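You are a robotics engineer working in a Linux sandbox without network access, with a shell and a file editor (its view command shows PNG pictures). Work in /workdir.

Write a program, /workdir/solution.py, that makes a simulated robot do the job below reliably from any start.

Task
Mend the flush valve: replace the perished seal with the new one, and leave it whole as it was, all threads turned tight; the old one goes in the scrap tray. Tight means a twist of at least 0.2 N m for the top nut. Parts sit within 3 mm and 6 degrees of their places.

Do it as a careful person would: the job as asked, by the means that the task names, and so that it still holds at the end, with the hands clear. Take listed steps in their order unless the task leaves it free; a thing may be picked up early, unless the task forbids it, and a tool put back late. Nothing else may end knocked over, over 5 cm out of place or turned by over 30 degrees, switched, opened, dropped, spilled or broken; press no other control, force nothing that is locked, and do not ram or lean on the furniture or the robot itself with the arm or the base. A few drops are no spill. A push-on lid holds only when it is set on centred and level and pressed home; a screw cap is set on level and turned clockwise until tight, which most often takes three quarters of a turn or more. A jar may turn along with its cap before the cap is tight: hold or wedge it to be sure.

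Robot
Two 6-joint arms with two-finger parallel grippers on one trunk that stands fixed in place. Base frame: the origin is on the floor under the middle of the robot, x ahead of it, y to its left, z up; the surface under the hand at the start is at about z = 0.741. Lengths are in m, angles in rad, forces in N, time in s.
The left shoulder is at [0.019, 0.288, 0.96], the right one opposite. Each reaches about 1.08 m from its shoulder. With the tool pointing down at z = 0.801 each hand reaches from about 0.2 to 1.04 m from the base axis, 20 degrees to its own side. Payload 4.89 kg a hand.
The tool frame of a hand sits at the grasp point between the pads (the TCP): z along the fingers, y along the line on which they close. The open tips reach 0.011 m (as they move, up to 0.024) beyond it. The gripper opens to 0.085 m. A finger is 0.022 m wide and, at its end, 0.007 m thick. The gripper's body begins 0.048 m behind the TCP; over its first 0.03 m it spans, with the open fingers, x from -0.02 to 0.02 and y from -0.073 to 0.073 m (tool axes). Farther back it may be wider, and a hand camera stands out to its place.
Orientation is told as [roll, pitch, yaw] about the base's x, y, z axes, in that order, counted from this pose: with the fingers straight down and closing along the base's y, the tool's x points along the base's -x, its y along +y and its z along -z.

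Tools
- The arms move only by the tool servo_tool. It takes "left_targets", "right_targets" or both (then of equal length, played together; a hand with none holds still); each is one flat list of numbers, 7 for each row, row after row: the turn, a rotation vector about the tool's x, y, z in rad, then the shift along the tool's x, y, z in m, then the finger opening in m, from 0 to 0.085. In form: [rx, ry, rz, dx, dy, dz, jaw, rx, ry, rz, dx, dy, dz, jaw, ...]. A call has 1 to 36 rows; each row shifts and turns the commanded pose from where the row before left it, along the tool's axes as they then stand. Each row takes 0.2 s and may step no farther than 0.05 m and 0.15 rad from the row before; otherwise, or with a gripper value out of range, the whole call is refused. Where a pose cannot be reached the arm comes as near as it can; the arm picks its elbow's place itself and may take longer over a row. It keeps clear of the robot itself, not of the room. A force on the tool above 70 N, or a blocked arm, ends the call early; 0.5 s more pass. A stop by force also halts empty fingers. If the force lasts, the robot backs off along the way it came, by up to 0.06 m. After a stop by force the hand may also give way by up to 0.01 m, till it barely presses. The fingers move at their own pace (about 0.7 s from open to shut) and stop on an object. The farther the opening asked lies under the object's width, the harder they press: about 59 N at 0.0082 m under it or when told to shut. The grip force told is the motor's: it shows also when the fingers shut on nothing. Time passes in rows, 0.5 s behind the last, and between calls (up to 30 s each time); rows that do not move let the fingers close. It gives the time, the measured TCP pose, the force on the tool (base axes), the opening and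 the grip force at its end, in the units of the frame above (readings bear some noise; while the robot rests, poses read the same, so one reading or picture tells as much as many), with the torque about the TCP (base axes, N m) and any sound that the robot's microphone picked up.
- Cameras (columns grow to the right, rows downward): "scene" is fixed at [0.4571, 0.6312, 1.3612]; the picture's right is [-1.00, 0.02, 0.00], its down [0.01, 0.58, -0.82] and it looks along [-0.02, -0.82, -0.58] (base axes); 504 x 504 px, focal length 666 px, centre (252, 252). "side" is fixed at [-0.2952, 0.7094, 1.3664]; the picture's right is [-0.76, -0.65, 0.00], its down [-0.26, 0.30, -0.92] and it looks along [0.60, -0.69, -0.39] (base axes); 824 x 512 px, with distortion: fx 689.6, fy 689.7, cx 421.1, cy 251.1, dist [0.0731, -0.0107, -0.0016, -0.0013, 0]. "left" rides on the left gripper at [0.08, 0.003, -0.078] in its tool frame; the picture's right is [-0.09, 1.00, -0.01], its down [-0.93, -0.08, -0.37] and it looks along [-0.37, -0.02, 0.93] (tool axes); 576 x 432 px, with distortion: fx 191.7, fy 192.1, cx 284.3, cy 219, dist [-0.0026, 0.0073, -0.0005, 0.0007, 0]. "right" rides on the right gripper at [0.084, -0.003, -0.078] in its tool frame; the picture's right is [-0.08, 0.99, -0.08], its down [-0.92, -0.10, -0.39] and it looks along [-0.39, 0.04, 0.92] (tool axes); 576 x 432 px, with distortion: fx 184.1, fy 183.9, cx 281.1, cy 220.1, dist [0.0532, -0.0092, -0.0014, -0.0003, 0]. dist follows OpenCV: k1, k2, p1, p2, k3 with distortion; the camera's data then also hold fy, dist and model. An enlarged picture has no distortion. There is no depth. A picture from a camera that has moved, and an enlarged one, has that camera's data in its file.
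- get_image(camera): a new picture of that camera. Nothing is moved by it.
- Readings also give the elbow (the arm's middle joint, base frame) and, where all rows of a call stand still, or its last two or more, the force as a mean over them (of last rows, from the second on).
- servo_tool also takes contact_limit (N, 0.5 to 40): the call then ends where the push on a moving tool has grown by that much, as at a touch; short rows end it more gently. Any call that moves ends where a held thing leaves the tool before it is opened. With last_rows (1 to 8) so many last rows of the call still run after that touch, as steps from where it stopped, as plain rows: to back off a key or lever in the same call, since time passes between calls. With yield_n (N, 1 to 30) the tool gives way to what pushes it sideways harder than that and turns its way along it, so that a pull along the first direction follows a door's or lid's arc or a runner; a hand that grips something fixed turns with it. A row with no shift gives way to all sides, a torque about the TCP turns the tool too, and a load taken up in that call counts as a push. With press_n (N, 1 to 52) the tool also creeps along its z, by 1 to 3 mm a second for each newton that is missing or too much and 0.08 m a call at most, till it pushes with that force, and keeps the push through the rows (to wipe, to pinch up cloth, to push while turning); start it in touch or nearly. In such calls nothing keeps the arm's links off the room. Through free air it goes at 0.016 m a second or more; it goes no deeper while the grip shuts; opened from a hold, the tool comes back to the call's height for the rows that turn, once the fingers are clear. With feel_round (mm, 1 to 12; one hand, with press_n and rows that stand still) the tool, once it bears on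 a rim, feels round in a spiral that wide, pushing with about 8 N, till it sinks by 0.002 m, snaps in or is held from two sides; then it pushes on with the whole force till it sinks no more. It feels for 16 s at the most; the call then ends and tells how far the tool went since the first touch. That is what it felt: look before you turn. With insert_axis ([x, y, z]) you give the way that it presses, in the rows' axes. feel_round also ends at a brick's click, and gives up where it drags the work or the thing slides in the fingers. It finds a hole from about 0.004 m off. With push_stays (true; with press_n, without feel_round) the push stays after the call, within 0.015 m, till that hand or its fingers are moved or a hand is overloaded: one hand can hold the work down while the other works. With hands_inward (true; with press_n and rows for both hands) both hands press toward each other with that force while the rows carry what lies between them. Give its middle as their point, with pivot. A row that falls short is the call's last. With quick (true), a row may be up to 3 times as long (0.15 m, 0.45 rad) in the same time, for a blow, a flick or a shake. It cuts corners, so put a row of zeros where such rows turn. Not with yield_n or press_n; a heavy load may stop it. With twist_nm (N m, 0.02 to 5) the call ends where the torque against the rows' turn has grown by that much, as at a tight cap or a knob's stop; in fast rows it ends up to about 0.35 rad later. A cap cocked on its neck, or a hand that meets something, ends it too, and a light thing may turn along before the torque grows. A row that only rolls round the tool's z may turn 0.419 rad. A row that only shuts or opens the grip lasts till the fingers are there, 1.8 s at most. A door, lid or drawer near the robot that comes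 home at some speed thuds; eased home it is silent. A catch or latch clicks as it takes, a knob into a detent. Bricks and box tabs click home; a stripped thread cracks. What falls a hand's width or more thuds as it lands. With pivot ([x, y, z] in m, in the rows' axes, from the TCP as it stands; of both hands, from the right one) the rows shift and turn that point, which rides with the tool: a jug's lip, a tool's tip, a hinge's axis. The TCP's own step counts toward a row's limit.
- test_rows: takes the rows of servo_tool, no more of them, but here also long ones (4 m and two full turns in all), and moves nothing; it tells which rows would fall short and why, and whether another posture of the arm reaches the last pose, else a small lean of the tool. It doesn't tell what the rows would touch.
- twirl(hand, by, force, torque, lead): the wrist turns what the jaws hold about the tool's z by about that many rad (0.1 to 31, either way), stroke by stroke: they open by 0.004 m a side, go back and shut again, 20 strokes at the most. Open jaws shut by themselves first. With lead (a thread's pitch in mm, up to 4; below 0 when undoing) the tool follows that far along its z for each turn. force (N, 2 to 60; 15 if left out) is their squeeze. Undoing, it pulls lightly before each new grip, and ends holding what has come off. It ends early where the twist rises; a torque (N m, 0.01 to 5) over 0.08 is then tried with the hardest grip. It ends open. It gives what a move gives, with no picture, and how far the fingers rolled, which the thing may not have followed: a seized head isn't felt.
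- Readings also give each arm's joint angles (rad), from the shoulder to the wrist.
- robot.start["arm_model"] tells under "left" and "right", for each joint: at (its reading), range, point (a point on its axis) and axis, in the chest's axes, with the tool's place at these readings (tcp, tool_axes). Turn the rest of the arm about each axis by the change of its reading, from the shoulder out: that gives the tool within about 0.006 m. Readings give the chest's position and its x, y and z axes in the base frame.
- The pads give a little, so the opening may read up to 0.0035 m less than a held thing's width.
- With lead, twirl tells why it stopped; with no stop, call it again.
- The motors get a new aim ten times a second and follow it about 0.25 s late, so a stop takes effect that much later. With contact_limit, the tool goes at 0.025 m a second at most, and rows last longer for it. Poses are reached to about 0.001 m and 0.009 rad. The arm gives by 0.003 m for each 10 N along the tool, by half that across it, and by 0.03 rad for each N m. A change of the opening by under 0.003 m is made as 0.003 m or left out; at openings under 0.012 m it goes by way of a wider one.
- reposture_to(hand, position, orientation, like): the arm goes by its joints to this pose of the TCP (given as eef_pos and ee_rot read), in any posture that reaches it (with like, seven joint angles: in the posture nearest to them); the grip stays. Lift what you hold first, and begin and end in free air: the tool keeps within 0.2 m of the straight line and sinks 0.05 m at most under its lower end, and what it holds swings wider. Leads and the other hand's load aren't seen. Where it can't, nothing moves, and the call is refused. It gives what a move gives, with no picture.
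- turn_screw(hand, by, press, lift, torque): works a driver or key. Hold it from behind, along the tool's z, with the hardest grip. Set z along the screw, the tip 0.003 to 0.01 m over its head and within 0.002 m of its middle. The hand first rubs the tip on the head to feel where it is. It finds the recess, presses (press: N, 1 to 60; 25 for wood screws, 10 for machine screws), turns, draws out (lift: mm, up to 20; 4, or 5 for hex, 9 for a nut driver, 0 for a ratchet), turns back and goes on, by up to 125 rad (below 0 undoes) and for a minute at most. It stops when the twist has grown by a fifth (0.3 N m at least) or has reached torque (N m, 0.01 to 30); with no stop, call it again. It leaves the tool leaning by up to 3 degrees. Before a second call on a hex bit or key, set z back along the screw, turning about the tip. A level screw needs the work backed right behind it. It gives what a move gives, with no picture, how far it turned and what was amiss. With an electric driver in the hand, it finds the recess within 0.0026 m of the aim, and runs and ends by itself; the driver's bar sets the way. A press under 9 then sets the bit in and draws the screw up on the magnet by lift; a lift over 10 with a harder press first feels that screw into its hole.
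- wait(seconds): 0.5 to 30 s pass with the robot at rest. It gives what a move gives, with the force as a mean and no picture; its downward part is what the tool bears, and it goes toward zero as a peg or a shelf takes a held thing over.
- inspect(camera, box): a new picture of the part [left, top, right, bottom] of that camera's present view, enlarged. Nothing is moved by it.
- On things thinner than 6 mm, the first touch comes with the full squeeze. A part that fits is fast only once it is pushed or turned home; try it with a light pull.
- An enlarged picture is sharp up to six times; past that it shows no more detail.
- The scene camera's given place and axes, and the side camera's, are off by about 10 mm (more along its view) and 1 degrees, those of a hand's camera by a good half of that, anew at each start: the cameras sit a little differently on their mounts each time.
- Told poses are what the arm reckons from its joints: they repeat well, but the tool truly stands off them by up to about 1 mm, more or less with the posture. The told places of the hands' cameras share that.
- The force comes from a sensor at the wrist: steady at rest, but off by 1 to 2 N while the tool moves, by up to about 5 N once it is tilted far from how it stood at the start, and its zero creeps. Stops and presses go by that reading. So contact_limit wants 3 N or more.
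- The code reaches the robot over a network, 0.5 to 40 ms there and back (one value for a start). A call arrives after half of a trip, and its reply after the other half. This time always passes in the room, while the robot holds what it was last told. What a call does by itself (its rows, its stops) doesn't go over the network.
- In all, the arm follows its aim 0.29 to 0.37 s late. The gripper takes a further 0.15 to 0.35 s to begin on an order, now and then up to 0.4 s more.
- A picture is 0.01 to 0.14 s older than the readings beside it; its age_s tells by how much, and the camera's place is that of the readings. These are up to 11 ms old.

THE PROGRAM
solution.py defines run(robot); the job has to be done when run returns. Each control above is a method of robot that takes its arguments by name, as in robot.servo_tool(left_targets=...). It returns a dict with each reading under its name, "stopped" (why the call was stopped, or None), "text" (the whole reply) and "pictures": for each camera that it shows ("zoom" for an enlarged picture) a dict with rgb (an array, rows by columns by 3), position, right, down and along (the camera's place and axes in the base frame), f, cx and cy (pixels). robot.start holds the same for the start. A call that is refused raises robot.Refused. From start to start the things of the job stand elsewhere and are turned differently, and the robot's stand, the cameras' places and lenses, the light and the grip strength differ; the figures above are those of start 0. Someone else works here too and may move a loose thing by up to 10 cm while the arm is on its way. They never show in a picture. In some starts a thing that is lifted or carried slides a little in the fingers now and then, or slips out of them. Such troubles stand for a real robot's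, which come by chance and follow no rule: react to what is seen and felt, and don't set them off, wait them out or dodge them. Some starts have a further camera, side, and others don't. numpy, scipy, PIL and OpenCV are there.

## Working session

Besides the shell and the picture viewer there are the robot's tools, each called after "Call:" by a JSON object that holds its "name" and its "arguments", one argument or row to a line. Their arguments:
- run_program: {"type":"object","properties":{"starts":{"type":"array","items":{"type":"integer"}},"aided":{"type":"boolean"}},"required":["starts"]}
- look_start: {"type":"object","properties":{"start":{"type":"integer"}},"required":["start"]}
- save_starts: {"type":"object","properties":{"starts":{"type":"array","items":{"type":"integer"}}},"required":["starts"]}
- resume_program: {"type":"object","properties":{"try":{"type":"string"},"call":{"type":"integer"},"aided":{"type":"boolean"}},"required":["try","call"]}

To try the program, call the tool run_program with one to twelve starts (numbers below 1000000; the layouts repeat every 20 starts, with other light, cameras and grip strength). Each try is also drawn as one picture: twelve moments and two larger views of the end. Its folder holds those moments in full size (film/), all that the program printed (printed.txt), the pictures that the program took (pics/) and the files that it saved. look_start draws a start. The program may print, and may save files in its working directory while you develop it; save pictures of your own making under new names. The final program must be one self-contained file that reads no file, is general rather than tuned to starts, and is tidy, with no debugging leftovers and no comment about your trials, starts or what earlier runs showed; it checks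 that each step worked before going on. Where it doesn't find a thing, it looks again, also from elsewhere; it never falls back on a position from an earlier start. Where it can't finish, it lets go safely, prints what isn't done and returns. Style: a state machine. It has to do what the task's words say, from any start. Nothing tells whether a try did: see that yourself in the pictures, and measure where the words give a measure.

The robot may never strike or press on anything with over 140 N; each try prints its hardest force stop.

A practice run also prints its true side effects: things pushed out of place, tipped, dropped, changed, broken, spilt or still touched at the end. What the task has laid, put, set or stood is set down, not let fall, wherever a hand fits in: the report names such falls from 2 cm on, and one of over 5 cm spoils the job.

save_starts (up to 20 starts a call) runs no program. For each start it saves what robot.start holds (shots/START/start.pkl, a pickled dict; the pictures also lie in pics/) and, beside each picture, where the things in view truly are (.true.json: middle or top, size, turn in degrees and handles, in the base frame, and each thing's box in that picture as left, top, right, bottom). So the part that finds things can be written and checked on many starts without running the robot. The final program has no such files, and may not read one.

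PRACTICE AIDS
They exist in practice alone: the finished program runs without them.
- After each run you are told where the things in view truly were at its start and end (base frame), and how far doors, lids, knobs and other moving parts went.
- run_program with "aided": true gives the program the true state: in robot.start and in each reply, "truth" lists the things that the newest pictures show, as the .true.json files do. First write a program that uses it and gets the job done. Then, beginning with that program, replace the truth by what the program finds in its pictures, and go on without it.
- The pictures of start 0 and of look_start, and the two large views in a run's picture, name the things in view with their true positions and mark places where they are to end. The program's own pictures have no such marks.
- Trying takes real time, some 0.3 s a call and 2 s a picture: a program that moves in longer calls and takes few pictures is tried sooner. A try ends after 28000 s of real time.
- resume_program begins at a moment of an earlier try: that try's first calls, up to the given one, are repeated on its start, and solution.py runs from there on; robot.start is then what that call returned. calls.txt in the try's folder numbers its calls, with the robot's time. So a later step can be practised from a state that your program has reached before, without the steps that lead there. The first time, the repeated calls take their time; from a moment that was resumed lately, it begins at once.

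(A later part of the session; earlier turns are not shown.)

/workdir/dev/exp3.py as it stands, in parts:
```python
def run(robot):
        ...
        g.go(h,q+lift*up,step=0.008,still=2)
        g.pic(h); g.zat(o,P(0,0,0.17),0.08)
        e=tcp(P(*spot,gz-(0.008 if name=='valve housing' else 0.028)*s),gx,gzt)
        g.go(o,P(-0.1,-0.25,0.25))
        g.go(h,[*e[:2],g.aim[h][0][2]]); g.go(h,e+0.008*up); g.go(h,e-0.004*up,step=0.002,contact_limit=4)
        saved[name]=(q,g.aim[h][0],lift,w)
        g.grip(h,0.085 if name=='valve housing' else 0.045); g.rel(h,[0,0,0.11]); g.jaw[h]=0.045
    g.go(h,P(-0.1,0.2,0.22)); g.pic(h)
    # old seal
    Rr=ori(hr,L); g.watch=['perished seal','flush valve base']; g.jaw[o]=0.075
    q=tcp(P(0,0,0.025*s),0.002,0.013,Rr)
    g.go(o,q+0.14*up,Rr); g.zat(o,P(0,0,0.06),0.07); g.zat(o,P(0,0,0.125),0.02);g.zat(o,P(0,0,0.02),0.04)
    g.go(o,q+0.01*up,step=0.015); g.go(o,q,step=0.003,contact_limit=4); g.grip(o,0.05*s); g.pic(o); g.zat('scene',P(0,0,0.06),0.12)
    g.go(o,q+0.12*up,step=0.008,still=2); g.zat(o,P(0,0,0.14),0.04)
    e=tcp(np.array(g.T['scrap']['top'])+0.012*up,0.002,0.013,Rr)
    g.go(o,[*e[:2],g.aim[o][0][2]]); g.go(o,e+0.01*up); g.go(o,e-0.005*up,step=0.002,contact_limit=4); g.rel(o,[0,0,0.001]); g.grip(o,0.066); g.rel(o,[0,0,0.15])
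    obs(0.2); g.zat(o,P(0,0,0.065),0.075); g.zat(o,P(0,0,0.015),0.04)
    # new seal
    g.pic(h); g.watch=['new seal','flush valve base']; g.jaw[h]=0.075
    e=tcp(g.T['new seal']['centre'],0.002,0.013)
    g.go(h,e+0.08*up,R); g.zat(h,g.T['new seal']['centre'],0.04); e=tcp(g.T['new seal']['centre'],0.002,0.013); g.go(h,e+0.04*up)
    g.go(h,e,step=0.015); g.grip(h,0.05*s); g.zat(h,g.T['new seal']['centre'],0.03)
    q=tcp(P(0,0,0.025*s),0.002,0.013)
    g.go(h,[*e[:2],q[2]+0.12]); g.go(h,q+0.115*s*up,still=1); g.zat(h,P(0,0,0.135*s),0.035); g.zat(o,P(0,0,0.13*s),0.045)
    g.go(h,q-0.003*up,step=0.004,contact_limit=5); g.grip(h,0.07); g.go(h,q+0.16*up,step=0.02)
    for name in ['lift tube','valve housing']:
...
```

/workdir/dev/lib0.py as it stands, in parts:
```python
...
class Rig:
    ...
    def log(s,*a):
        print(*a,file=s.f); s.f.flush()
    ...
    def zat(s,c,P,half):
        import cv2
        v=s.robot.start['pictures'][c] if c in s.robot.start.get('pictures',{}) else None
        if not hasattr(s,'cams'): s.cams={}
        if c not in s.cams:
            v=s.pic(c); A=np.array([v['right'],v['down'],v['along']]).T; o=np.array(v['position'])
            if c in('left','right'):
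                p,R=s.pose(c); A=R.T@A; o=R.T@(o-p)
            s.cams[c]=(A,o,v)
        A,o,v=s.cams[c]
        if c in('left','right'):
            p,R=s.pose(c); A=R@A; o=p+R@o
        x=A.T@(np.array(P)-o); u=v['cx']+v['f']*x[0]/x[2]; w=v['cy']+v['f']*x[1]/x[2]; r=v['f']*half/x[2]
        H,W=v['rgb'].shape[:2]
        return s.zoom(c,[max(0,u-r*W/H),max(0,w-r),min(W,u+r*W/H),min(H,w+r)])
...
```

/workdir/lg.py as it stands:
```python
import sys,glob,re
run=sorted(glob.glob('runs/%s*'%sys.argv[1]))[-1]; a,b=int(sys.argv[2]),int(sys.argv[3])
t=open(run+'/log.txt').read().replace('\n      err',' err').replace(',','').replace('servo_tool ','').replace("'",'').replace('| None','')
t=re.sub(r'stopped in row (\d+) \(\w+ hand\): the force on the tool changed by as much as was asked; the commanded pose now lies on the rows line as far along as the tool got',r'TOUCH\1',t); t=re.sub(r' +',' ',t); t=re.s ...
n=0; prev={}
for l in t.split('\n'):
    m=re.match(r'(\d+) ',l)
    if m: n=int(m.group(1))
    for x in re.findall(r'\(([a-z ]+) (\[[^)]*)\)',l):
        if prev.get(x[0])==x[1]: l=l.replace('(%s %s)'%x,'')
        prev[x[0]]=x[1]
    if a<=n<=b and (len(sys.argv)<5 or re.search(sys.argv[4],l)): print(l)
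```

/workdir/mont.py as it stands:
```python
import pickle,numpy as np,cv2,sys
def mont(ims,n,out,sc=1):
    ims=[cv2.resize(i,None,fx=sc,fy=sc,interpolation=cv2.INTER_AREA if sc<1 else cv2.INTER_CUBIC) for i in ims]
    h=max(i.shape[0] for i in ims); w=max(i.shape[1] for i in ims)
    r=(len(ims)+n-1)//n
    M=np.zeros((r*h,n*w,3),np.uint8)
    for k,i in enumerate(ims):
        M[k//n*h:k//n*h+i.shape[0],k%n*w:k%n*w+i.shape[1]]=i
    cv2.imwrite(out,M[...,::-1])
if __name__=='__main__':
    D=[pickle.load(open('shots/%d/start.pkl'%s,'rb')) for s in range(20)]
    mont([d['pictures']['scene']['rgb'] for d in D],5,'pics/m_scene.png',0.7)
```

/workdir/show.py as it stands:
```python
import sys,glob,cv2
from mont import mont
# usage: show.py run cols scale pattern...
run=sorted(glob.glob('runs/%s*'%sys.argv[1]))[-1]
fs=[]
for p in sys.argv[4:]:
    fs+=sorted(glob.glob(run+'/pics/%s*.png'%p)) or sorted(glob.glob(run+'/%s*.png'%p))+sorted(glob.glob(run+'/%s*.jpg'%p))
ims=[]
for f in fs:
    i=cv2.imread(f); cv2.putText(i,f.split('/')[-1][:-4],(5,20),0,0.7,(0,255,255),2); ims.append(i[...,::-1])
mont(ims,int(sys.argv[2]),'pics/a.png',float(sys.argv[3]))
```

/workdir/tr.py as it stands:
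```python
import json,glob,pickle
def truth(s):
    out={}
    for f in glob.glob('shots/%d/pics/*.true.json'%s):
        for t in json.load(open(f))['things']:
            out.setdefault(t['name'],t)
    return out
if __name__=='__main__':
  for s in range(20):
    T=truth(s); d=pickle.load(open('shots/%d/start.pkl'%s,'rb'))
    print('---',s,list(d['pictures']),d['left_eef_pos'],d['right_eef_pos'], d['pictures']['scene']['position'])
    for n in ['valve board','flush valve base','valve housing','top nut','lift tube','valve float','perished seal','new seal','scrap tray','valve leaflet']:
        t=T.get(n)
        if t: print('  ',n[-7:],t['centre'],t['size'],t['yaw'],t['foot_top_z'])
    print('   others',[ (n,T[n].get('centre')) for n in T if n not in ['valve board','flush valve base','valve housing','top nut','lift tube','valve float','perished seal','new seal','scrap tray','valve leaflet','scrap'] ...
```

```bash
cd /workdir; mkdir -p src; cat > src/a_vision.py <<'E'
"""Mend a flush valve: strip it, swap its seal, build it up again and tighten the nut.

The left hand handles the nut, the housing, the lift tube (which carries the float) and the
new seal. The right hand pulls the perished seal and otherwise serves as a second eye.
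Lengths are in m. Sizes of parts are nominal and are multiplied by a measured scale.
"""
from dataclasses import dataclass, replace

import cv2
import numpy as np
from scipy.ndimage import gaussian_filter1d, uniform_filter1d
from scipy.optimize import least_squares
from scipy.spatial.transform import Rotation

MM = 0.001
UP = np.array([0.0, 0.0, 1.0])


# ---------------------------------------------------------------- geometry

def turn(vector):
    return cv2.Rodrigues(np.asarray(vector, float))[0]


def turn_between(a, b):
    """The rotation vector that takes the unit vector a to the unit vector b."""
    cross = np.cross(a, b)
    return unit(cross) * np.arctan2(np.linalg.norm(cross), a @ b)


def unit(vector):
    return vector / (np.linalg.norm(vector, axis=-1, keepdims=True) + 1e-12)


def bearing(angle):
    return np.array([np.cos(angle), np.sin(angle), 0.0])


def angle_of(vector):
    return np.arctan2(vector[1], vector[0])


def wrap(angle, period=2 * np.pi):
    return (angle + period / 2) % period - period / 2


def at_height(point, z):
    return np.array([point[0], point[1], z])


def apart(a, b):
    """Distance as seen from above."""
    return np.linalg.norm((a - b)[..., :2], axis=-1)


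# ---------------------------------------------------------------- shapes

@dataclass(frozen=True, eq=False)
class Piece:
    """A convex part of a shape; its outline is not seen below the height `hidden`."""
    colour: str
    points: np.ndarray
    hidden: float = -1.0


def lathe(colour, *rings, hidden=-1000):
    """A round piece from (height, radius) rings in mm."""
    angles = np.linspace(0, 2 * np.pi, 48, endpoint=False)
    points = [[r * np.cos(a), r * np.sin(a), z] for z, r in rings for a in angles]
    return Piece(colour, np.array(points) * MM, hidden * MM)


def slab(colour, half, corner, low, high):
    """A square piece with round corners, in mm."""
    angles = np.linspace(0, 2 * np.pi, 24, endpoint=False) + np.pi / 24
    rim = np.c_[np.cos(angles), np.sin(angles)]
    rim = np.sign(rim) * (half - corner) + rim * corner
    return Piece(colour, np.array([[x, y, z] for z in (low, high) for x, y in rim]) * MM)


SHAPES = {
    "plate": [slab("plain", 44.5, 4, 7, 8)],
    "rod": [lathe("plain", (28, 4), (127, 4), (128, 3), hidden=32)],
    "old seal": [lathe("plain", (0, 27.7), (6, 27.7))],
    "new seal": [lathe("blue", (0, 27.7), (6, 27.7))],
    "tube": [lathe("green", (0, 21.5), (4, 22)),
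             lathe("plain", (4, 23), (6, 25), (32, 25), (34, 23)),
             lathe("green", (34, 11), (66.5, 11), (68, 9.5), hidden=36)],
    "housing": [lathe("plain", (0, 37), (95, 37), (98, 34)),
                lathe("plain", (98, 16), (109, 16), (110, 15), hidden=100)],
    "nut": [lathe("red", (0, 14.8), (15, 14.8), (17, 10), (18, 1))],
}


@dataclass(frozen=True, eq=False)
class Body:
    """A shape in the room: `foot` is the middle of its underside."""
    name: str
    foot: np.ndarray
    axes: np.ndarray
    scale: float

    @property
    def axis(self):
        return self.axes[:, 2]

    @property
    def tilt(self):
        return np.arccos(np.clip(self.axis[2], -1, 1))

    def place(self, points):
        return self.foot + self.scale * points @ self.axes.T

    def at(self, height):
        return self.foot + self.scale * height * self.axis

    def moved(self, shift, rotation=(0, 0, 0), about=None):
        about = self.foot if about is None else about
        matrix = turn(rotation)
        return replace(self, foot=about + matrix @ (self.foot - about) + shift,
                       axes=matrix @ self.axes)


# ---------------------------------------------------------------- seeing

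def chroma(rgb):
    logs = np.log(rgb + 6.0)
    return np.stack([logs[..., 0] - logs[..., 1], logs[..., 2] - logs[..., 1]], -1)


def likeness(rgb, colour):
    """How well pixels match a part's colour, from 0 to 1."""
    red, blue = np.moveaxis(chroma(rgb), -1, 0)
    excess = {"red": red - 0.72,
              "green": np.minimum(-red, -blue) - 0.25,
              "blue": np.minimum(blue - red - 0.35, blue)}[colour]
    return np.clip(0.5 + excess / 0.3, 0, 1)


class View:
    """A picture without distortion and the place of the camera that took it."""

    def __init__(self, picture):
        self.rgb = np.asarray(picture["rgb"], np.float32)
        self.f = float(picture["f"])
        self.centre = np.array([picture["cx"], picture["cy"]]) - 0.5
        self.origin = np.array(picture["position"], float)
        axes = np.array([picture["right"], picture["down"], picture["along"]], float).T
        self.axes = Rotation.from_matrix(axes).as_matrix()
        if picture.get("dist") is not None:
            lens = np.array([[self.f, 0, self.centre[0]], [0, self.f, self.centre[1]], [0, 0, 1]])
            self.rgb = cv2.undistort(self.rgb, lens, np.asarray(picture["dist"], float))
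        self.size = np.array(self.rgb.shape[1::-1])

    def depth(self, points):
        return np.maximum((points - self.origin) @ self.axes[:, 2], 0.005)

    def project(self, points):
        across = (points - self.origin) @ self.axes[:, :2]
        return self.centre + self.f * across / self.depth(points)[..., None]

    def cast(self, pixel, z):
        """The point at height z that a pixel shows."""
        ray = self.axes @ np.append((pixel - self.centre) / self.f, 1)
        return self.origin + ray * (z - self.origin[2]) / min(ray[2], -1e-3)

    def holds(self, pixels, margin=3):
        return np.all((pixels >= margin) & (pixels < self.size - 1 - margin), axis=-1)

    def sample(self, pixels):
        grid = np.asarray(pixels, np.float32).reshape(-1, pixels.shape[-2], 2)
        rgb = cv2.remap(self.rgb, grid, None, cv2.INTER_LINEAR, borderMode=cv2.BORDER_REPLICATE)
        return rgb.reshape(pixels.shape[:-1] + (3,))

    def blobs(self, colour):
        """Middles and areas of the patches of a colour."""
        mask = likeness(cv2.GaussianBlur(self.rgb, (0, 0), 1), colour) > 0.5
        _, _, stats, middles = cv2.connectedComponentsWithStats(mask.astype(np.uint8))
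        return [(middle, stat[4]) for middle, stat in zip(middles[1:], stats[1:]) if stat[4] > 15]


def hull_of(pixels):
    return cv2.convexHull(pixels.astype(np.float32), returnPoints=False).ravel()


def outward(corners):
    sides = np.roll(corners, -1, 0) - corners
    return unit(np.c_[sides[:, 1], -sides[:, 0]])


def covered(pixels, corners, margin):
    normals = outward(corners)
    return (pixels @ normals.T - np.sum(corners * normals, 1)).max(1) < margin


class Outline:
    """Points along the visible outline of some bodies in one view."""

    def __init__(self, view, bodies, screens=(), spacing=1.5 * MM):
        pieces = [(body, piece, body.place(piece.points))
                  for body in bodies for piece in SHAPES[body.name]]
        clouds = [cloud for _, _, cloud in pieces] + list(screens)
        rims = [cloud[hull_of(view.project(cloud))] for cloud in clouds]
        corners = [view.project(rim) for rim in rims]
        distances = [np.linalg.norm(cloud.mean(0) - view.origin) for _, _, cloud in pieces]
        distances += [0.0] * len(screens)
        points, normals = [], []
        for k, (body, piece, cloud) in enumerate(pieces):
            lengths = np.linalg.norm(np.roll(corners[k], -1, 0) - corners[k], axis=1) + 1e-9
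            ends = np.cumsum(lengths)
            count = ends[-1] * view.depth(cloud.mean(0)) / (view.f * spacing)
            marks = np.linspace(0, ends[-1], int(np.clip(count, 12, 300)), endpoint=False)
            side = np.searchsorted(ends, marks, side="right")
            share = (1 - (ends[side] - marks) / lengths[side])[:, None]
            found = rims[k][side] * (1 - share) + np.roll(rims[k], -1, 0)[side] * share
            pixels = view.project(found)
            seen = view.holds(pixels) & ((found - body.at(piece.hidden)) @ body.axis > 0)
            for other, distance in zip(corners, distances):
                if distance < distances[k]:
                    seen &= ~covered(pixels, other, 2)
            points.append(found[seen])
            normals.append(outward(corners[k])[side][seen])
        self.view = view
        self.colours = np.repeat([piece.colour for _, piece, _ in pieces], list(map(len, points)))
        self.points, self.normals = np.vstack(points), np.vstack(normals)
        self.pixels = view.project(self.points)
        self.gain = view.f / view.depth(self.points)

    def drift(self, points):
        """How far moved points lie outside the outline, across the line of sight."""
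        return np.sum((self.view.project(points) - self.pixels) * self.normals, -1) / self.gain

    def edges(self, offsets):
        """The strength (0 to 1) of an edge at each offset outside each point."""
        across = (self.normals * self.gain[:, None])[:, None]
        along = across[..., ::-1] * [1, -1]
        lines = self.pixels[:, None] + across * offsets[:, None]
        rgb = np.mean([self.view.sample(lines + along * slide)
                       for slide in np.linspace(-0.7, 0.7, 5) * MM], axis=0)
        pixel = 1 / (np.median(self.gain) * (offsets[1] - offsets[0]))
        blur = max(0.8, 0.8 * pixel)
        span = int(np.ceil(3 * blur))
        slope = gaussian_filter1d(rgb, blur, axis=1, order=1, mode="nearest") * 2.5 * blur
        slope /= uniform_filter1d(rgb, 2 * span + 1, axis=1, mode="nearest") + 15
        light = slope.mean(-1, keepdims=True)
        contrast = np.linalg.norm(0.4 * light + 1.5 * (slope - light), axis=-1)
        strength = contrast / (contrast + 0.12)
        index = np.arange(len(offsets))
        for colour in set(self.colours) - {"plain"}:
            rows = self.colours == colour
            match = likeness(rgb[rows], colour)
            step = match[:, np.maximum(index - span, 0)] \
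                - 0.7 * match[:, np.minimum(index + span, index[-1])]
            strength[rows] *= np.clip(0.15 + 1.3 * step, 0.15, 1)
        return strength


@dataclass
class Match:
    bodies: list
    support: float

    @property
    def body(self):
        return self.bodies[0]


def match(views, bodies, shifts, turns=(), about=None, screens=(), rounds=3, spacing=1.5 * MM):
    """Move bodies as one until their outlines lie on edges in the views.

    `shifts` and `turns` are the vectors along and about which they are free, each as long as
    the search goes. The match's support is the share of the outline that lies on an edge.
    """
    about = bodies[0].foot if about is None else about
    free = np.array([np.r_[s, 0, 0, 0] for s in shifts] + [np.r_[0, 0, 0, t] for t in turns])
    total = np.zeros(len(free))
    support = 0.0
    for stage in range(rounds):
        outlines = [Outline(view, bodies, screens, spacing) for view in views]
        outlines = [outline for outline in outlines if len(outline.points) >= 8]
        if not outlines:
            return Match(bodies, 0.0)
        slopes = np.vstack([
            np.array([100 * o.drift(o.points + 0.01 * (f[:3] + np.cross(f[3:], o.points - about)))
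                      for f in free]).T for o in outlines])
        pixel = max(1 / np.median(outline.gain) for outline in outlines)
        reach = max(2 * MM, 4 * pixel)
        if stage == 0:
            reach += np.percentile(np.linalg.norm(slopes, axis=1), 90)
        offsets = np.linspace(-reach, reach, 81 if stage == 0 else 41)
        strength = np.vstack([outline.edges(offsets) for outline in outlines])
        step = best_step(strength, offsets, slopes) if stage == 0 else np.zeros(len(free))
        step, support = snap(strength, offsets, slopes, step, total, max(0.4 * MM, 0.8 * pixel))
        total += step
        motion = step @ free
        bodies = [body.moved(motion[:3], motion[3:], about) for body in bodies]
        about = about + motion[:3]
    return Match(bodies, support)


def best_step(strength, offsets, slopes):
    """Search the whole range for the step that gathers the strongest edges."""
    random = np.random.default_rng(0)
    rows = np.arange(len(strength))
    steps = random.uniform(-1, 1, (100 * 2 ** slopes.shape[1], slopes.shape[1]))
    steps[::4] *= 0.25
    for blur, spread in ((2.0, 0.12), (1.5, 0.06), (1.0, 0.03), (0.7, 0.0)):
        smooth = gaussian_filter1d(strength, blur, axis=1, mode="nearest")
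        columns = np.rint((steps @ slopes.T - offsets[0]) / (offsets[1] - offsets[0])).astype(int)
        scores = smooth[rows, np.clip(columns, 0, len(offsets) - 1)].mean(1)
        best = steps[np.argsort(-scores)[:12]]
        steps = np.repeat(best, 50, 0)
        steps = np.vstack([best, steps + random.normal(0, spread, steps.shape)])
    return best[0]


def snap(strength, offsets, slopes, step, total, tolerance):
    """Refine a step by least squares on the nearest edges."""
    before, here, after = strength[:, :-2], strength[:, 1:-1], strength[:, 2:]
    peaks = np.where((here >= before) & (here > after), here, 0)
    pitch = offsets[1] - offsets[0]
    places = offsets[1:-1] + pitch * np.clip(
        (after - before) / np.maximum(2 * (2 * here - before - after), 1e-6), -0.5, 0.5)
    rows = np.arange(len(strength))
    for width in np.array([2, 1.5, 1, 1]) * max(tolerance, pitch):
        weights = peaks * np.exp(-0.5 * ((places - (slopes @ step)[:, None]) / width) ** 2)
        nearest = weights.argmax(1)
        weight, place = weights[rows, nearest] / (3 * tolerance) ** 2, places[rows, nearest]
        step = np.linalg.solve((slopes.T * weight) @ slopes + np.eye(len(step)),
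                               (slopes.T * weight) @ place - total)
    on_edge = (np.abs(place - slopes @ step) < 1.3 * tolerance) & (peaks[rows, nearest] > 0.33)
    return step, on_edge.mean()
E
cat > dev/vt.py <<'E'
import sys,json,glob,time; sys.path.insert(0,'/workdir'); sys.path.insert(0,'/workdir/src')
from a_vision import *
from mont import mont
np.set_printoptions(precision=2,suppress=True,linewidth=180)
def load(run,n):
    f=glob.glob('/workdir/runs/%s*/pics/%s*.png'%(run,n))[0]; d=json.load(open(f[:-3]+'json')); d['rgb']=cv2.imread(f)[...,::-1]; return View(d)
def draw(v,bodies,screens=(),k=2):
    im=cv2.resize(np.clip(255*(v.rgb/255)**0.75,0,255).astype(np.uint8),None,fx=k,fy=k,interpolation=cv2.INTER_CUBIC)
    for p in Outline(v,bodies,screens).pixels: cv2.circle(im,tuple(np.round(((p+0.5)*k-0.5)*16).astype(int).tolist()),20,(0,255,255),-1,cv2.LINE_AA,4)
    return im[::-1,::-1]
I=np.eye(3)
E
cat > dev/t1.py <<'E'
from vt import *
c=np.array([0.53,0.014,0.75]); Y=turn([0,0,0.05])
B=lambda n,z:Body(n,c+z*UP,Y,1.0)
ims=[]
for n,bs in [('067',[B('housing',0.008),B('plate',0)]),('088',[B('tube',0.028),B('plate',0),B('old seal',0.022)]),('109',[B('rod',0),B('plate',0),B('old seal',0.022)])]:
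    v=load('005',n); t=time.time(); m=match([v],bs,I*0.015,I*0.05,about=c+0.06*UP); print(n,m.support,(m.body.foot-bs[0].foot)*1000,m.body.axis*57,time.time()-t)
    ims.append(draw(v,m.bodies,k=1.6))
v=load('002','005'); bs=[B('housing',0.008),B('plate',0),B('nut',0.118)]; m=match([v],bs,I*0.03,I*0.05,about=c+0.06*UP); print(m.support,(m.body.foot-bs[0].foot)*1000); ims.append(draw(v,m.bodies,k=1.37)[::-1,::-1])
mont(ims,2,'pics/a.png')
E
python3 dev/t1.py
```

```text
067 0.6997084548104956 [-3.77  3.37  1.9 ] [ 0.25  0.53 57.  ] 0.10503458976745605
088 0.9044943820224719 [-3.99  2.64  2.14] [ 0.26  0.65 57.  ] 0.05650067329406738
109 0.9322916666666666 [-2.88  3.13  0.47] [ 0.08  0.11 57.  ] 0.057991981506347656
0.8658536585365854 [ -1.2  -13.86  17.08]
```

View /workdir/pics/a.png

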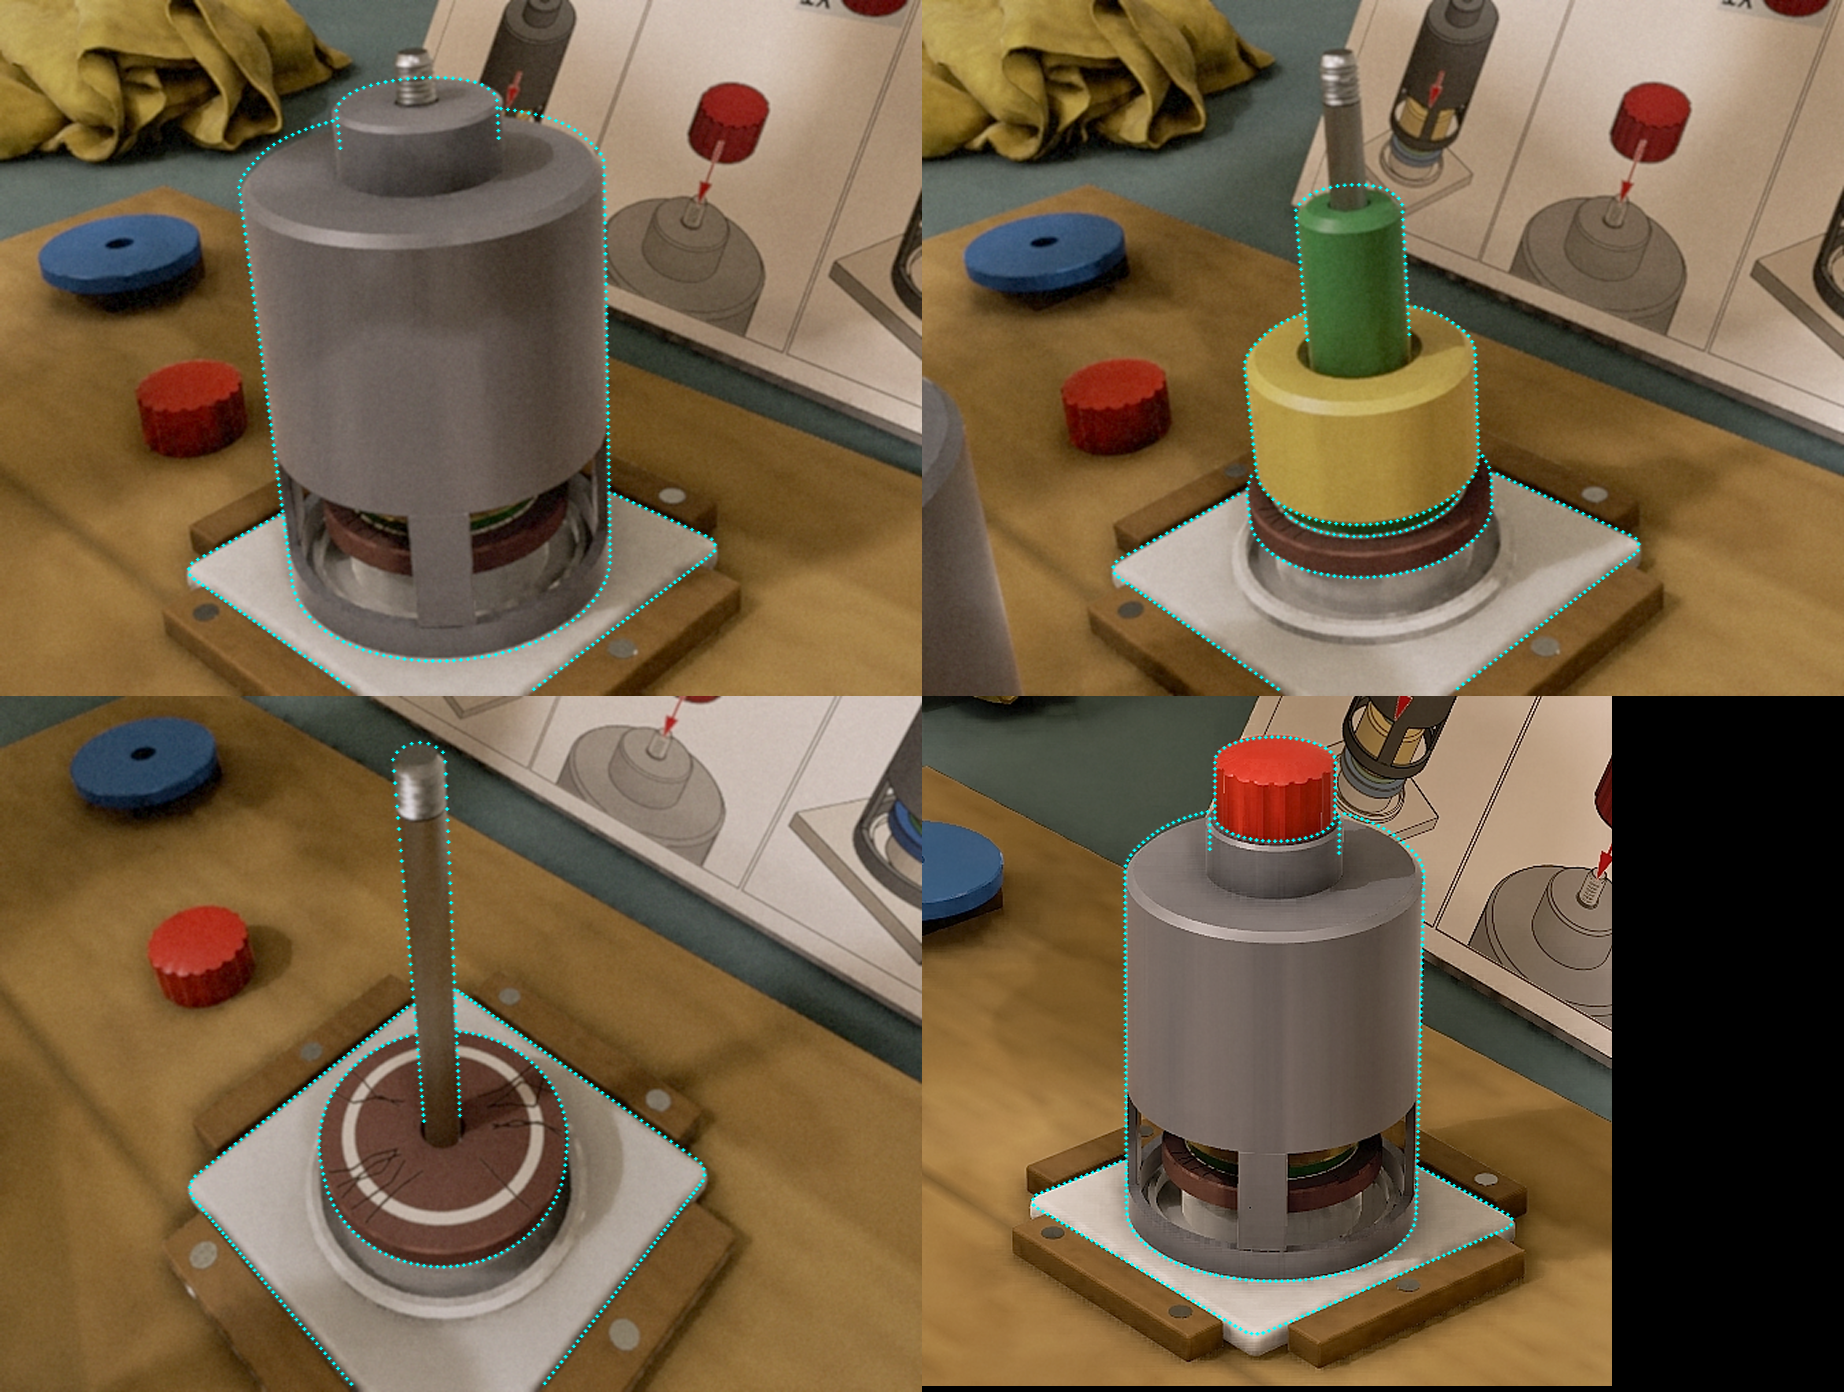

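```bash
cd /workdir; ls . src dev
cat > dev/t2.py <<'E'
from vt import *
import a_vision as A
from scipy.optimize import minimize
c=np.array([0.53,0.014,0.75]); Y=turn([0,0,0.05])
B=lambda n,z,p=c:Body(n,np.array(p)+z*UP,Y,1.0)
D=dict(hr=37,hz=95,hc=2.5,hz2=97.5,nr=17,nh=110,nc=1,ph=44.5,pc=4,pl=6.5,rr=4,rt=128,rc=1,sr=27.8,sc=0.5,fr=22,Fr=25,Fc=2,Fh=34,tr=11,th=68,tc=1.5,ur=14.8,uz=15,um=17,ut=18,uc=0.3)
def shapes(d):
    g=type('g',(),d)
    SHAPES.update({'plate':[slab('plain',g.ph,g.pc,g.pl,8)],'rod':[lathe('plain',(28,g.rr),(g.rt-g.rc,g.rr),(g.rt,g.rr-g.rc),hidden=32)],
     'old seal':[lathe('plain',(0,g.sr-g.sc),(g.sc,g.sr),(6-g.sc,g.sr),(6,g.sr-g.sc))],'new seal':[lathe('blue',(0,g.sr-g.sc),(g.sc,g.sr),(6-g.sc,g.sr),(6,g.sr-g.sc))],
     'tube':[lathe('green',(0,g.fr-0.7),(0.7,g.fr),(4,g.fr)),lathe('plain',(4,g.Fr-g.Fc),(4+g.Fc,g.Fr),(g.Fh-g.Fc,g.Fr),(g.Fh,g.Fr-g.Fc)),lathe('green',(34,g.tr),(g.th-g.tc,g.tr),(g.th,g.tr-g.tc),hidden=36)],
     'housing':[lathe('plain',(0,g.hr),(g.hz,g.hr),(g.hz2,g.hr-g.hc)),lathe('plain',(98,g.nr),(g.nh-g.nc,g.nr),(g.nh,g.nr-g.nc),hidden=100)],
     'nut':[lathe('red',(0,g.ur-g.uc),(g.uc,g.ur),(g.uz,g.ur),(g.um,10),(g.ut,1))]})
sets=[('005','067',[B('housing',0.008),B('plate',0)]),('005','065',[B('housing',0.008),B('plate',0)]),('005','077',[B('housing',0.143)]),
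('005','088',[B('tube',0.028),B('plate',0),B('old seal',0.022)]),('005','087',[B('tube',0.028),B('plate',0),B('old seal',0.022)]),('005','097',[B('tube',0.144)]),
('005','109',[B('rod',0),B('plate',0),B('old seal',0.022)]),('005','111',[B('rod',0),B('plate',0),B('old seal',0.022)]),
('002','005',[B('housing',0.008),B('plate',0),B('nut',0.118)]),('003','015',[B('housing',0.008),B('nut',0.118)]),('003','006',[B('housing',0.008),B('nut',0.118)]),
('005','133',[B('new seal',0.012,[.561,.224,.75])]),('002','006',[B('new seal',0.012,[.561,.224,.75])]),('005','056',[B('nut',0.147)]),('006','128',[B('housing',0,[.4,.008,.75])])]
V=[load(r,n) for r,n,_ in sets]; shapes(D)
M=[match([v],s[2],I*(0.012 if np.linalg.norm(v.origin-c)<0.6 else 0.03),I*0.04,about=s[2][0].at(0.03)) for v,s in zip(V,sets)]
off=np.linspace(-2,2,41)*MM; w=np.exp(-0.5*(off/0.00015)**2); w/=w.sum()
def score(d):
    shapes(d); return np.mean([(Outline(v,m.bodies,spacing=0.7*MM).edges(off)@w).mean() for v,m in zip(V,M)])
for it in range(4):
    for k in D:
        if k in('hr','nh','rt','Fr','th','ut','fr','sr'): continue
        xs=D[k]+np.linspace(-1,1,7)*[1.5,0.8,0.5,0.3][it]; D[k]=xs[np.argmax([score({**D,k:x}) for x in xs])]
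    s=score(D); M=[match([v],m.bodies,I*0.004,I*0.03,about=m.body.at(0.03)) for v,m in zip(V,M)]
    print(round(s,3),{k:round(float(x),1) for k,x in D.items()})
for s,m in zip(sets,M): print(s[1],round(m.support,2),(m.body.foot-s[2][0].foot)*1000,m.body.axis[:2]*57)
E
time python3 dev/t2.py
```

```text
.:
dev
lg.py
mont.py
pics
runs
shots
show.py
solution.py
src
start0
tr.py

dev:
exp3.py
head2.py
lib0.py
t1.py
vt.py

src:
a_vision.py
0.703 {'hr': 37.0, 'hz': 95.0, 'hc': 3.0, 'hz2': 97.5, 'nr': 17.0, 'nh': 110.0, 'nc': 0.0, 'ph': 44.5, 'pc': 2.5, 'pl': 6.5, 'rr': 4.0, 'rt': 128.0, 'rc': 2.0, 'sr': 27.8, 'sc': 0.5, 'fr': 22.0, 'Fr': 25.0, 'Fc': 1.5, 'Fh': 34.0, 'tr': 10.5, 'th': 68.0, 'tc': 2.0, 'ur': 14.8, 'uz': 15.0, 'um': 18.0, 'ut': 18.0, 'uc': 0.3}
0.708 {'hr': 37.0, 'hz': 94.7, 'hc': 3.3, 'hz2': 97.5, 'nr': 17.0, 'nh': 110.0, 'nc': 0.0, 'ph': 44.5, 'pc': 2.5, 'pl': 6.5, 'rr': 3.7, 'rt': 128.0, 'rc': 2.0, 'sr': 27.8, 'sc': 0.5, 'fr': 22.0, 'Fr': 25.0, 'Fc': 1.5, 'Fh': 34.0, 'tr': 10.5, 'th': 68.0, 'tc': 2.3, 'ur': 14.8, 'uz': 15.0, 'um': 18.3, 'ut': 18.0, 'uc': 0.6}
0.71 {'hr': 37.0, 'hz': 94.7, 'hc': 3.3, 'hz2': 97.5, 'nr': 17.0, 'nh': 110.0, 'nc': 0.0, 'ph': 44.5, 'pc': 2.7, 'pl': 6.3, 'rr': 3.9, 'rt': 128.0, 'rc': 2.0, 'sr': 27.8, 'sc': 0.5, 'fr': 22.0, 'Fr': 25.0, 'Fc': 1.8, 'Fh': 34.0, 'tr': 10.3, 'th': 68.0, 'tc': 2.3, 'ur': 14.8, 'uz': 15.0, 'um': 18.4, 'ut': 18.0, 'uc': 0.7}
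0.711 {'hr': 37.0, 'hz': 94.7, 'hc': 3.4, 'hz2': 97.5, 'nr': 17.0, 'nh': 110.0, 'nc': 0.1, 'ph': 44.5, 'pc': 2.6, 'pl': 6.3, 'rr': 3.9, 'rt': 128.0, 'rc': 2.0, 'sr': 27.8, 'sc': 0.5, 'fr': 22.0, 'Fr': 25.0, 'Fc': 1.8, 'Fh': 33.9, 'tr': 10.4, 'th': 68.0, 'tc': 2.3, 'ur': 14.8, 'uz': 15.0, 'um': 18.6, 'ut': 18.0, 'uc': 0.8}
067 0.95 [-2.53  4.97  0.65] [-0.07  0.22]
065 0.92 [ 2.18  1.67 -7.3 ] [ 0.05 -0.33]
077 0.95 [-3.98  3.75  0.38] [0.27 0.5 ]
088 0.95 [-3.27  3.57  1.47] [0.18 0.59]
087 0.91 [ 1.08  1.91 -5.6 ] [ 0.95 -1.11]
097 0.74 [-4.3   5.41  0.44] [-0.37 -1.06]
109 0.97 [-3.13  2.88  0.95] [0.24 0.29]
111 1.0 [-3.4   2.49  1.38] [0.5  0.65]
005 0.93 [ 2.9  -8.87 13.61] [-0.15  0.96]
015 0.77 [  0.02 -12.62  15.22] [0.32 1.71]
006 0.97 [-2.13  5.6  -6.29] [ 0.7  -0.89]
133 0.98 [ 1.02  0.94 -6.05] [-0.47 -0.01]
006 1.0 [ -2.33 -15.23  16.53] [-0.99 -0.19]
056 0.94 [-0.69  2.51 -5.87] [-0.36 -0.21]
128 0.92 [ 6.91 -5.25 -3.49] [-0.39 -0.47]
real	0m40.369s
user	0m42.444s
sys	0m0.493s
```

```bash
cd /workdir; python3 - <<'E'
s=open('src/a_vision.py').read()
a=s.index('SHAPES = {'); b=s.index('@dataclass(frozen=True, eq=False)\nclass Body')
s=s[:a]+'''SEAL_RINGS = (0, 27.3), (0.5, 27.8), (5.5, 27.8), (6, 27.3)
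FLANGE = lathe("green", (0, 21.3), (0.7, 22), (4, 22))
STEM = lathe("green", (34, 10.8), (66, 10.8), (68, 8.8), hidden=36)
FLOAT = lathe("plain", (4, 23.2), (5.8, 25), (32.2, 25), (34, 23.2))
SHAPES = {
    "plate": [slab("plain", 44.5, 2.6, 6.3, 8)],
    "rod": [lathe("plain", (28, 4), (126.5, 4), (128, 2.5), hidden=32)],
    "old seal": [lathe("plain", *SEAL_RINGS)],
    "new seal": [lathe("blue", *SEAL_RINGS)],
    "tube": [FLANGE, FLOAT, STEM],
    "bare tube": [FLANGE, STEM],
    "float": [FLOAT],
    "housing": [lathe("plain", (0, 37), (94.7, 37), (97.5, 33.7)),
                lathe("plain", (98, 17), (109.5, 17), (110, 16.5), hidden=100)],
    "nut": [lathe("red", (0, 14.1), (0.7, 14.8), (15.3, 14.8), (17.2, 12.8), (18.2, 9))],
}


'''+s[b:]
s=s.replace('''    def at(self, height):
''','''    def clouds(self):
        return [self.place(piece.points) for piece in SHAPES[self.name]]

    def at(self, height):
''')
s=s.replace('''    """A picture without distortion and the place of the camera that took it."""
''','''    """A picture without distortion and the place of the camera that took it.

    Its screens are point clouds of convex things that hide whatever else they cover.
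    """
''')
s=s.replace("        self.size = np.array(self.rgb.shape[1::-1])\n","        self.size = np.array(self.rgb.shape[1::-1])\n        self.screens = []\n")
s=s.replace("""        pieces = [(body, piece, body""","""        screens = [*screens, *view.screens]
        pieces = [(body, piece, body""").replace("in pieces] + list(screens)","in pieces] + screens")
s=s.replace("UP = np.array([0.0, 0.0, 1.0])\n","AXES = np.eye(3)\nLEVEL, UP = AXES[:2], AXES[2]\n")
s+='''

def foreign(view):
    """A view whose pixels tell, from 0 to 1, how unlike the board's wood they are."""
    rgb = cv2.GaussianBlur(view.rgb, (0, 0), 1.5)
    tint, light = chroma(rgb), np.log(rgb.mean(-1) + 6)
    woody = (tint[..., 0] > 0.12) & (tint[..., 0] < 0.75) & (tint[..., 0] - tint[..., 1] > 0.55)
    result = copy(view)
    result.rgb = np.ones_like(rgb)
    if woody.any():
        off_tint = np.linalg.norm((tint - np.median(tint[woody], 0)) * [1.5, 1], axis=-1)
        darker = np.median(light[woody]) - light
        result.rgb[..., 0] = np.clip((off_tint - 0.14) / 0.14, 0, 1)
        result.rgb[..., 1] = np.clip((darker - 0.6) / 0.4, 0, 1)
        result.rgb[..., 2] = result.rgb[..., :2].max(-1)
    return result


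def ring(radius, count=12):
    return radius * np.array([bearing(a) for a in np.arange(count) * 2 * np.pi / count])


def grid(centre, half, step):
    line = np.arange(-half, half + step / 2, step)
    return centre + np.array([[x, y, 0.0] for x in line for y in line])


def best_spots(points, scores, distance, count):
    """The highest-scoring points that lie some distance apart."""
    scores, chosen = scores.copy(), []
    while len(chosen) < count and scores.max() > 0.1:
        chosen.append(points[scores.argmax()])
        scores[apart(points, chosen[-1]) < distance] = 0
    return chosen


def likely_spots(view, colour, points, radius, count):
    """Those of the points at which a patch of a colour and of about this radius shows."""
    pixels, gain = view.project(points), view.f / view.depth(points)
    pattern = np.vstack([ring(0.3 * radius, 4), ring(0.7 * radius, 8), ring(2 * radius, 12)])
    probes = pixels[:, None] + gain[:, None, None] * pattern[:, :2]
    if colour == "plain":
        like = foreign(view).sample(probes)[..., 2]
    else:
        like = likeness(view.sample(probes), colour)
    scores = (like[:, :12].mean(1) - 0.8 * like[:, 12:].mean(1)) * view.holds(pixels)
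    return best_spots(points, scores, 20 * MM, count)


def valve_spots(view):
    """Where the valve may stand: under red patches that have wood round them, best first."""
    unlike, ranked = foreign(view), []
    for pixel, area in view.blobs("red"):
        nut = view.cast(pixel, TABLE_Z + 0.135)
        foot = nut - 0.123 * UP
        size = np.sqrt(area) * view.depth(nut) / view.f
        if 0.012 < size < 0.055 and apart(nut, view.origin) < 0.8:
            ranked.append((unlike.sample(view.project(foot + ring(0.08, 24)))[:, 2].mean(), foot))
    return [foot for _, foot in sorted(ranked, key=lambda item: item[0])]


def see_valve(view, guess):
    """The plate of the whole valve near a guess, taking it to be of nominal size, or None."""
    nut = guess + 0.125 * UP
    sight = view.project(nut)
    least = (0.012 * view.f / view.depth(nut)) ** 2
    patches = [pixel for pixel, area in view.blobs("red") if area > least]
    for pixel in sorted(patches, key=lambda pixel: np.linalg.norm(pixel - sight))[:3]:
        ray = view.cast(pixel, nut[2]) - view.origin
        found = max((fit_valve(view, view.origin + ray * stretch, unit(ray))
                     for stretch in (0.96, 1.04, 1.12)), key=lambda found: found.support)
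        if found.support > 0.7:
            return found.body
    return None


def fit_valve(view, middle, ray):
    """Match the valve, given the middle of its nut and the line of sight to it."""
    nut = Body("nut", middle - 0.009 * UP, AXES, 1.0)
    housing = Body("housing", nut.at(-0.111), AXES, 1.0)
    side = unit(np.cross(ray, UP))
    shifts = [0.025 * ray, 0.005 * side, 0.005 * np.cross(side, ray)]
    nut, housing = match([view], [nut, housing], shifts).bodies
    screens = replace(nut, scale=1.05).clouds()
    trials = [[Body("plate", housing.at(-0.008), turn(yaw * UP), 1.0), housing]
              for yaw in np.radians(np.arange(-45, 45, 10))]
    found = max((match([view], bodies, [0.01 * ray], [0.1 * UP], screens=screens, rounds=1)
                 for bodies in trials), key=lambda found: found.support)
    return match([view], found.bodies, shifts, 0.03 * AXES, housing.at(0.09), screens, rounds=4)


def see_tray(view, near):
    """The middle of the underside of the dark square tray near a point, or None."""
    points = grid(near + 0.018 * UP, 0.2, 2 * MM)
    side = round(np.sqrt(len(points)))
    pixels = view.project(points).reshape(side, side, 2)
    unlike = foreign(view).sample(pixels)
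    dark = (unlike[..., 1] * (0.4 + 0.6 * unlike[..., 0]) * view.holds(pixels)).astype(np.float32)
    x, y = np.mgrid[-48:49, -48:49] * 2 * MM
    best, place = 0.5, None
    for yaw in np.radians(np.arange(0, 90, 7.5)):
        extent = np.maximum(np.abs(x * np.cos(yaw) + y * np.sin(yaw)),
                            np.abs(y * np.cos(yaw) - x * np.sin(yaw)))
        for half in (0.05, 0.054, 0.058, 0.062, 0.066):
            inside, rim = extent < half, (extent >= half) & (extent < half + 0.008)
            scores = cv2.filter2D(dark, -1, inside / inside.sum() - rim / rim.sum(),
                                  borderType=cv2.BORDER_CONSTANT)
            if scores.max() > best:
                best, place = scores.max(), at_height(points[scores.argmax()], near[2])
    return place


def see_pillars(view, housing):
    """The housing, turned the least way so that its x axis points at one of its four pillars."""
    facing = angle_of((view.origin - housing.foot) @ housing.axes)
    angles = facing + np.radians(np.arange(-62, 62.1, 0.5))
    wall = np.array([[0.037 * bearing(a) + z * UP for a in angles]
                     for z in np.linspace(0.008, 0.026, 13)])
    light = np.log(view.sample(view.project(housing.place(wall))) + 10)
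    change = np.linalg.norm(gaussian_filter1d(light, 2, axis=1, order=1), axis=-1)
    strength = np.mean(change / (change + 0.03), 0)
    yaws = np.radians(np.arange(-45, 45, 0.5))
    off_edge = np.abs(wrap(angles - yaws[:, None], np.pi / 2)) - PILLAR_HALF_ANGLE
    scores = np.exp(-0.5 * (off_edge / 0.02) ** 2) @ (strength - np.median(strength))
    return housing.moved(0, yaws[scores.argmax()] * housing.axis)
'''
s=s.replace("from dataclasses import","from copy import copy\nfrom dataclasses import").replace("LEVEL, UP = AXES[:2], AXES[2]\n","LEVEL, UP = AXES[:2], AXES[2]\nTABLE_Z = 0.741                 # roughly; serves only to aim the first looks\n")
s=s.replace("SEAL_RINGS =","PILLAR_HALF_ANGLE = np.radians(9.5)\nSEAL_RINGS =")
open('src/a_vision.py','w').write(s)
E
cat > dev/t3.py <<'E'
from vt import *
from tr import truth
import pickle
for s in range(40):
    d=pickle.load(open('shots/%d/start.pkl'%s,'rb')); T=truth(s); c=np.array(T['top nut']['centre']); o=[]
    for h in('left','right'):
        v=View(d['pictures'][h]); o.append([int(1000*apart(p,c)) for p in valve_spots(v)])
    if 'scrap tray' in T:
        t=at_height(T['scrap tray']['centre'],T['scrap tray']['foot_top_z'][0]); p=see_tray(v,t+[0.03,0.03,0]); o.append(None if p is None else np.round((p-t)[:2]*1000).tolist())
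    print(s,*o,end=' | ')
c=np.array([0.53,0.014,0.75])
for r,n,z in [('005','067',.008),('005','065',.008),('005','077',.143),('002','005',.008)]:
    v=load(r,n); b=match([v],[Body('housing',c+z*UP,I,1.)],I*0.02,I*0.03,about=c+(z+.05)*UP).body; print(np.degrees(angle_of(see_pillars(v,b).axes[:,0])))
for r,n in [('002','005'),('003','002')]:
    t=time.time(); b=see_valve(load(r,n),c); print(b and (b.foot-c)*1000,b and np.degrees(angle_of(b.axes[:,0])),time.time()-t)
E
python3 dev/t3.py
```

```text
0 [9, 306, 220] [9, 230, 351, 316] [6.0, -2.0] | 1 [136, 109] [5, 531, 240, 156, 412, 244, 253] [-4.0, -2.0] | 2 [6, 141, 167, 171, 187, 259] [7, 196, 179, 131, 186] [2.0, 6.0] | 3 [7, 166, 192, 169] [9, 213, 133] [2.0, -2.0] | 4 [12, 140] [5, 187, 162, 216] [0.0, 2.0] | 5 [13, 208, 126, 184, 219] [22, 199, 420, 402] None | 6 [2, 119, 205, 183, 217] [24, 197, 196] [10.0, -14.0] | 7 [6, 244, 200] [12, 263, 227] [0.0, -8.0] | 8 [4, 258, 229, 292, 290] [13, 90, 327, 258, 313, 305] [24.0, 0.0] | 9 [4, 200, 135, 213, 208] [24, 461, 305, 231] [-6.0, -2.0] | 10 [11, 167, 207, 240] [4, 131, 243, 229] [10.0, 6.0] | 11 [15, 224, 208, 260, 265] [12, 377, 281, 216, 277, 275] [10.0, -6.0] | 12 [20, 182, 230] [172, 285] | 13 [13, 232, 148, 217, 233] [5, 129, 123, 355] [0.0, -4.0] | 14 [16, 212, 253, 196, 259] [3, 277, 920] [-2.0, 2.0] | 15 [4, 159, 199, 203, 228] [11, 191, 175, 226] [-2.0, 4.0] | 16 [18, 162, 198] [5, 176, 650, 267, 235, 219] [4.0, -2.0] | 17 [4, 178, 203, 229, 228] [1, 185, 262, 247, 237] [0.0, 4.0] | 18 [186, 233, 255, 236] [6, 218] [-2.0, -2.0] | 19 [2, 199] [15, 455, 390, 271, 201, 255, 247] None | 20 [14, 299] [986, 288, 367, 320, 241, 896] [4.0, 10.0] | 21 [] [148, 217, 474, 230, 240] [-10.0, 6.0] | 22 [13, 108, 219] [7, 188, 140] [2.0, 6.0] | 23 [17, 167, 160, 193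, 195] [8, 217, 187, 128, 180] [-2.0, -2.0] | 24 [4, 158, 212, 240] [230] [4.0, 4.0] | 25 [21, 136, 212, 190, 223] [7, 201, 453] [8.0, -10.0] | 26 [8, 205, 129, 189, 221] [16, 195, 171, 404, 194, 211] [14.0, -18.0] | 27 [19, 207, 169] [15, 195, 302, 990] [6.0, -6.0] | 28 [1, 249, 221, 282, 282] [16, 103, 312, 331, 255, 300] [20.0, -8.0] | 29 [2, 148, 202, 217, 211] [17, 182, 231, 283, 248] [4.0, -4.0] | 30 [150, 177, 208] [7, 124, 231] | 31 [7, 302, 239, 216, 267, 270] [550, 424, 297, 229, 279, 273] None | 32 [10, 144, 261] [29, 571, 315, 198, 283, 263] [-2.0, -4.0] | 33 [3, 202, 227, 195] [123, 126, 14, 370] [-2.0, 0.0] | 34 [8, 207, 204, 248, 258] [3, 261, 196, 264, 265] [4.0, 2.0] | 35 [6, 163, 211, 214] [5, 197, 182, 381] [-4.0, -2.0] | 36 [13, 161, 204, 199] [3, 172, 266, 214] [-6.0, 6.0] | 37 [4, 193, 243, 243] [4, 186, 267, 252, 244] [2.0, 2.0] | 38 [23, 178, 204] [3, 234, 189, 249] [2.0, -10.0] | 39 [11, 207, 201, 232, 243] [6, 406, 266, 194, 964, 245] [-2.0, 0.0] | 4.388036810999037
-40.95594125762067
-41.499860668330484
4.36179126617443
[ 3.36 -8.48 13.26] 2.773844863838969 0.5946779251098633
[-2.57  4.33 -4.87] 3.1283261835469323 0.5324044227600098
```

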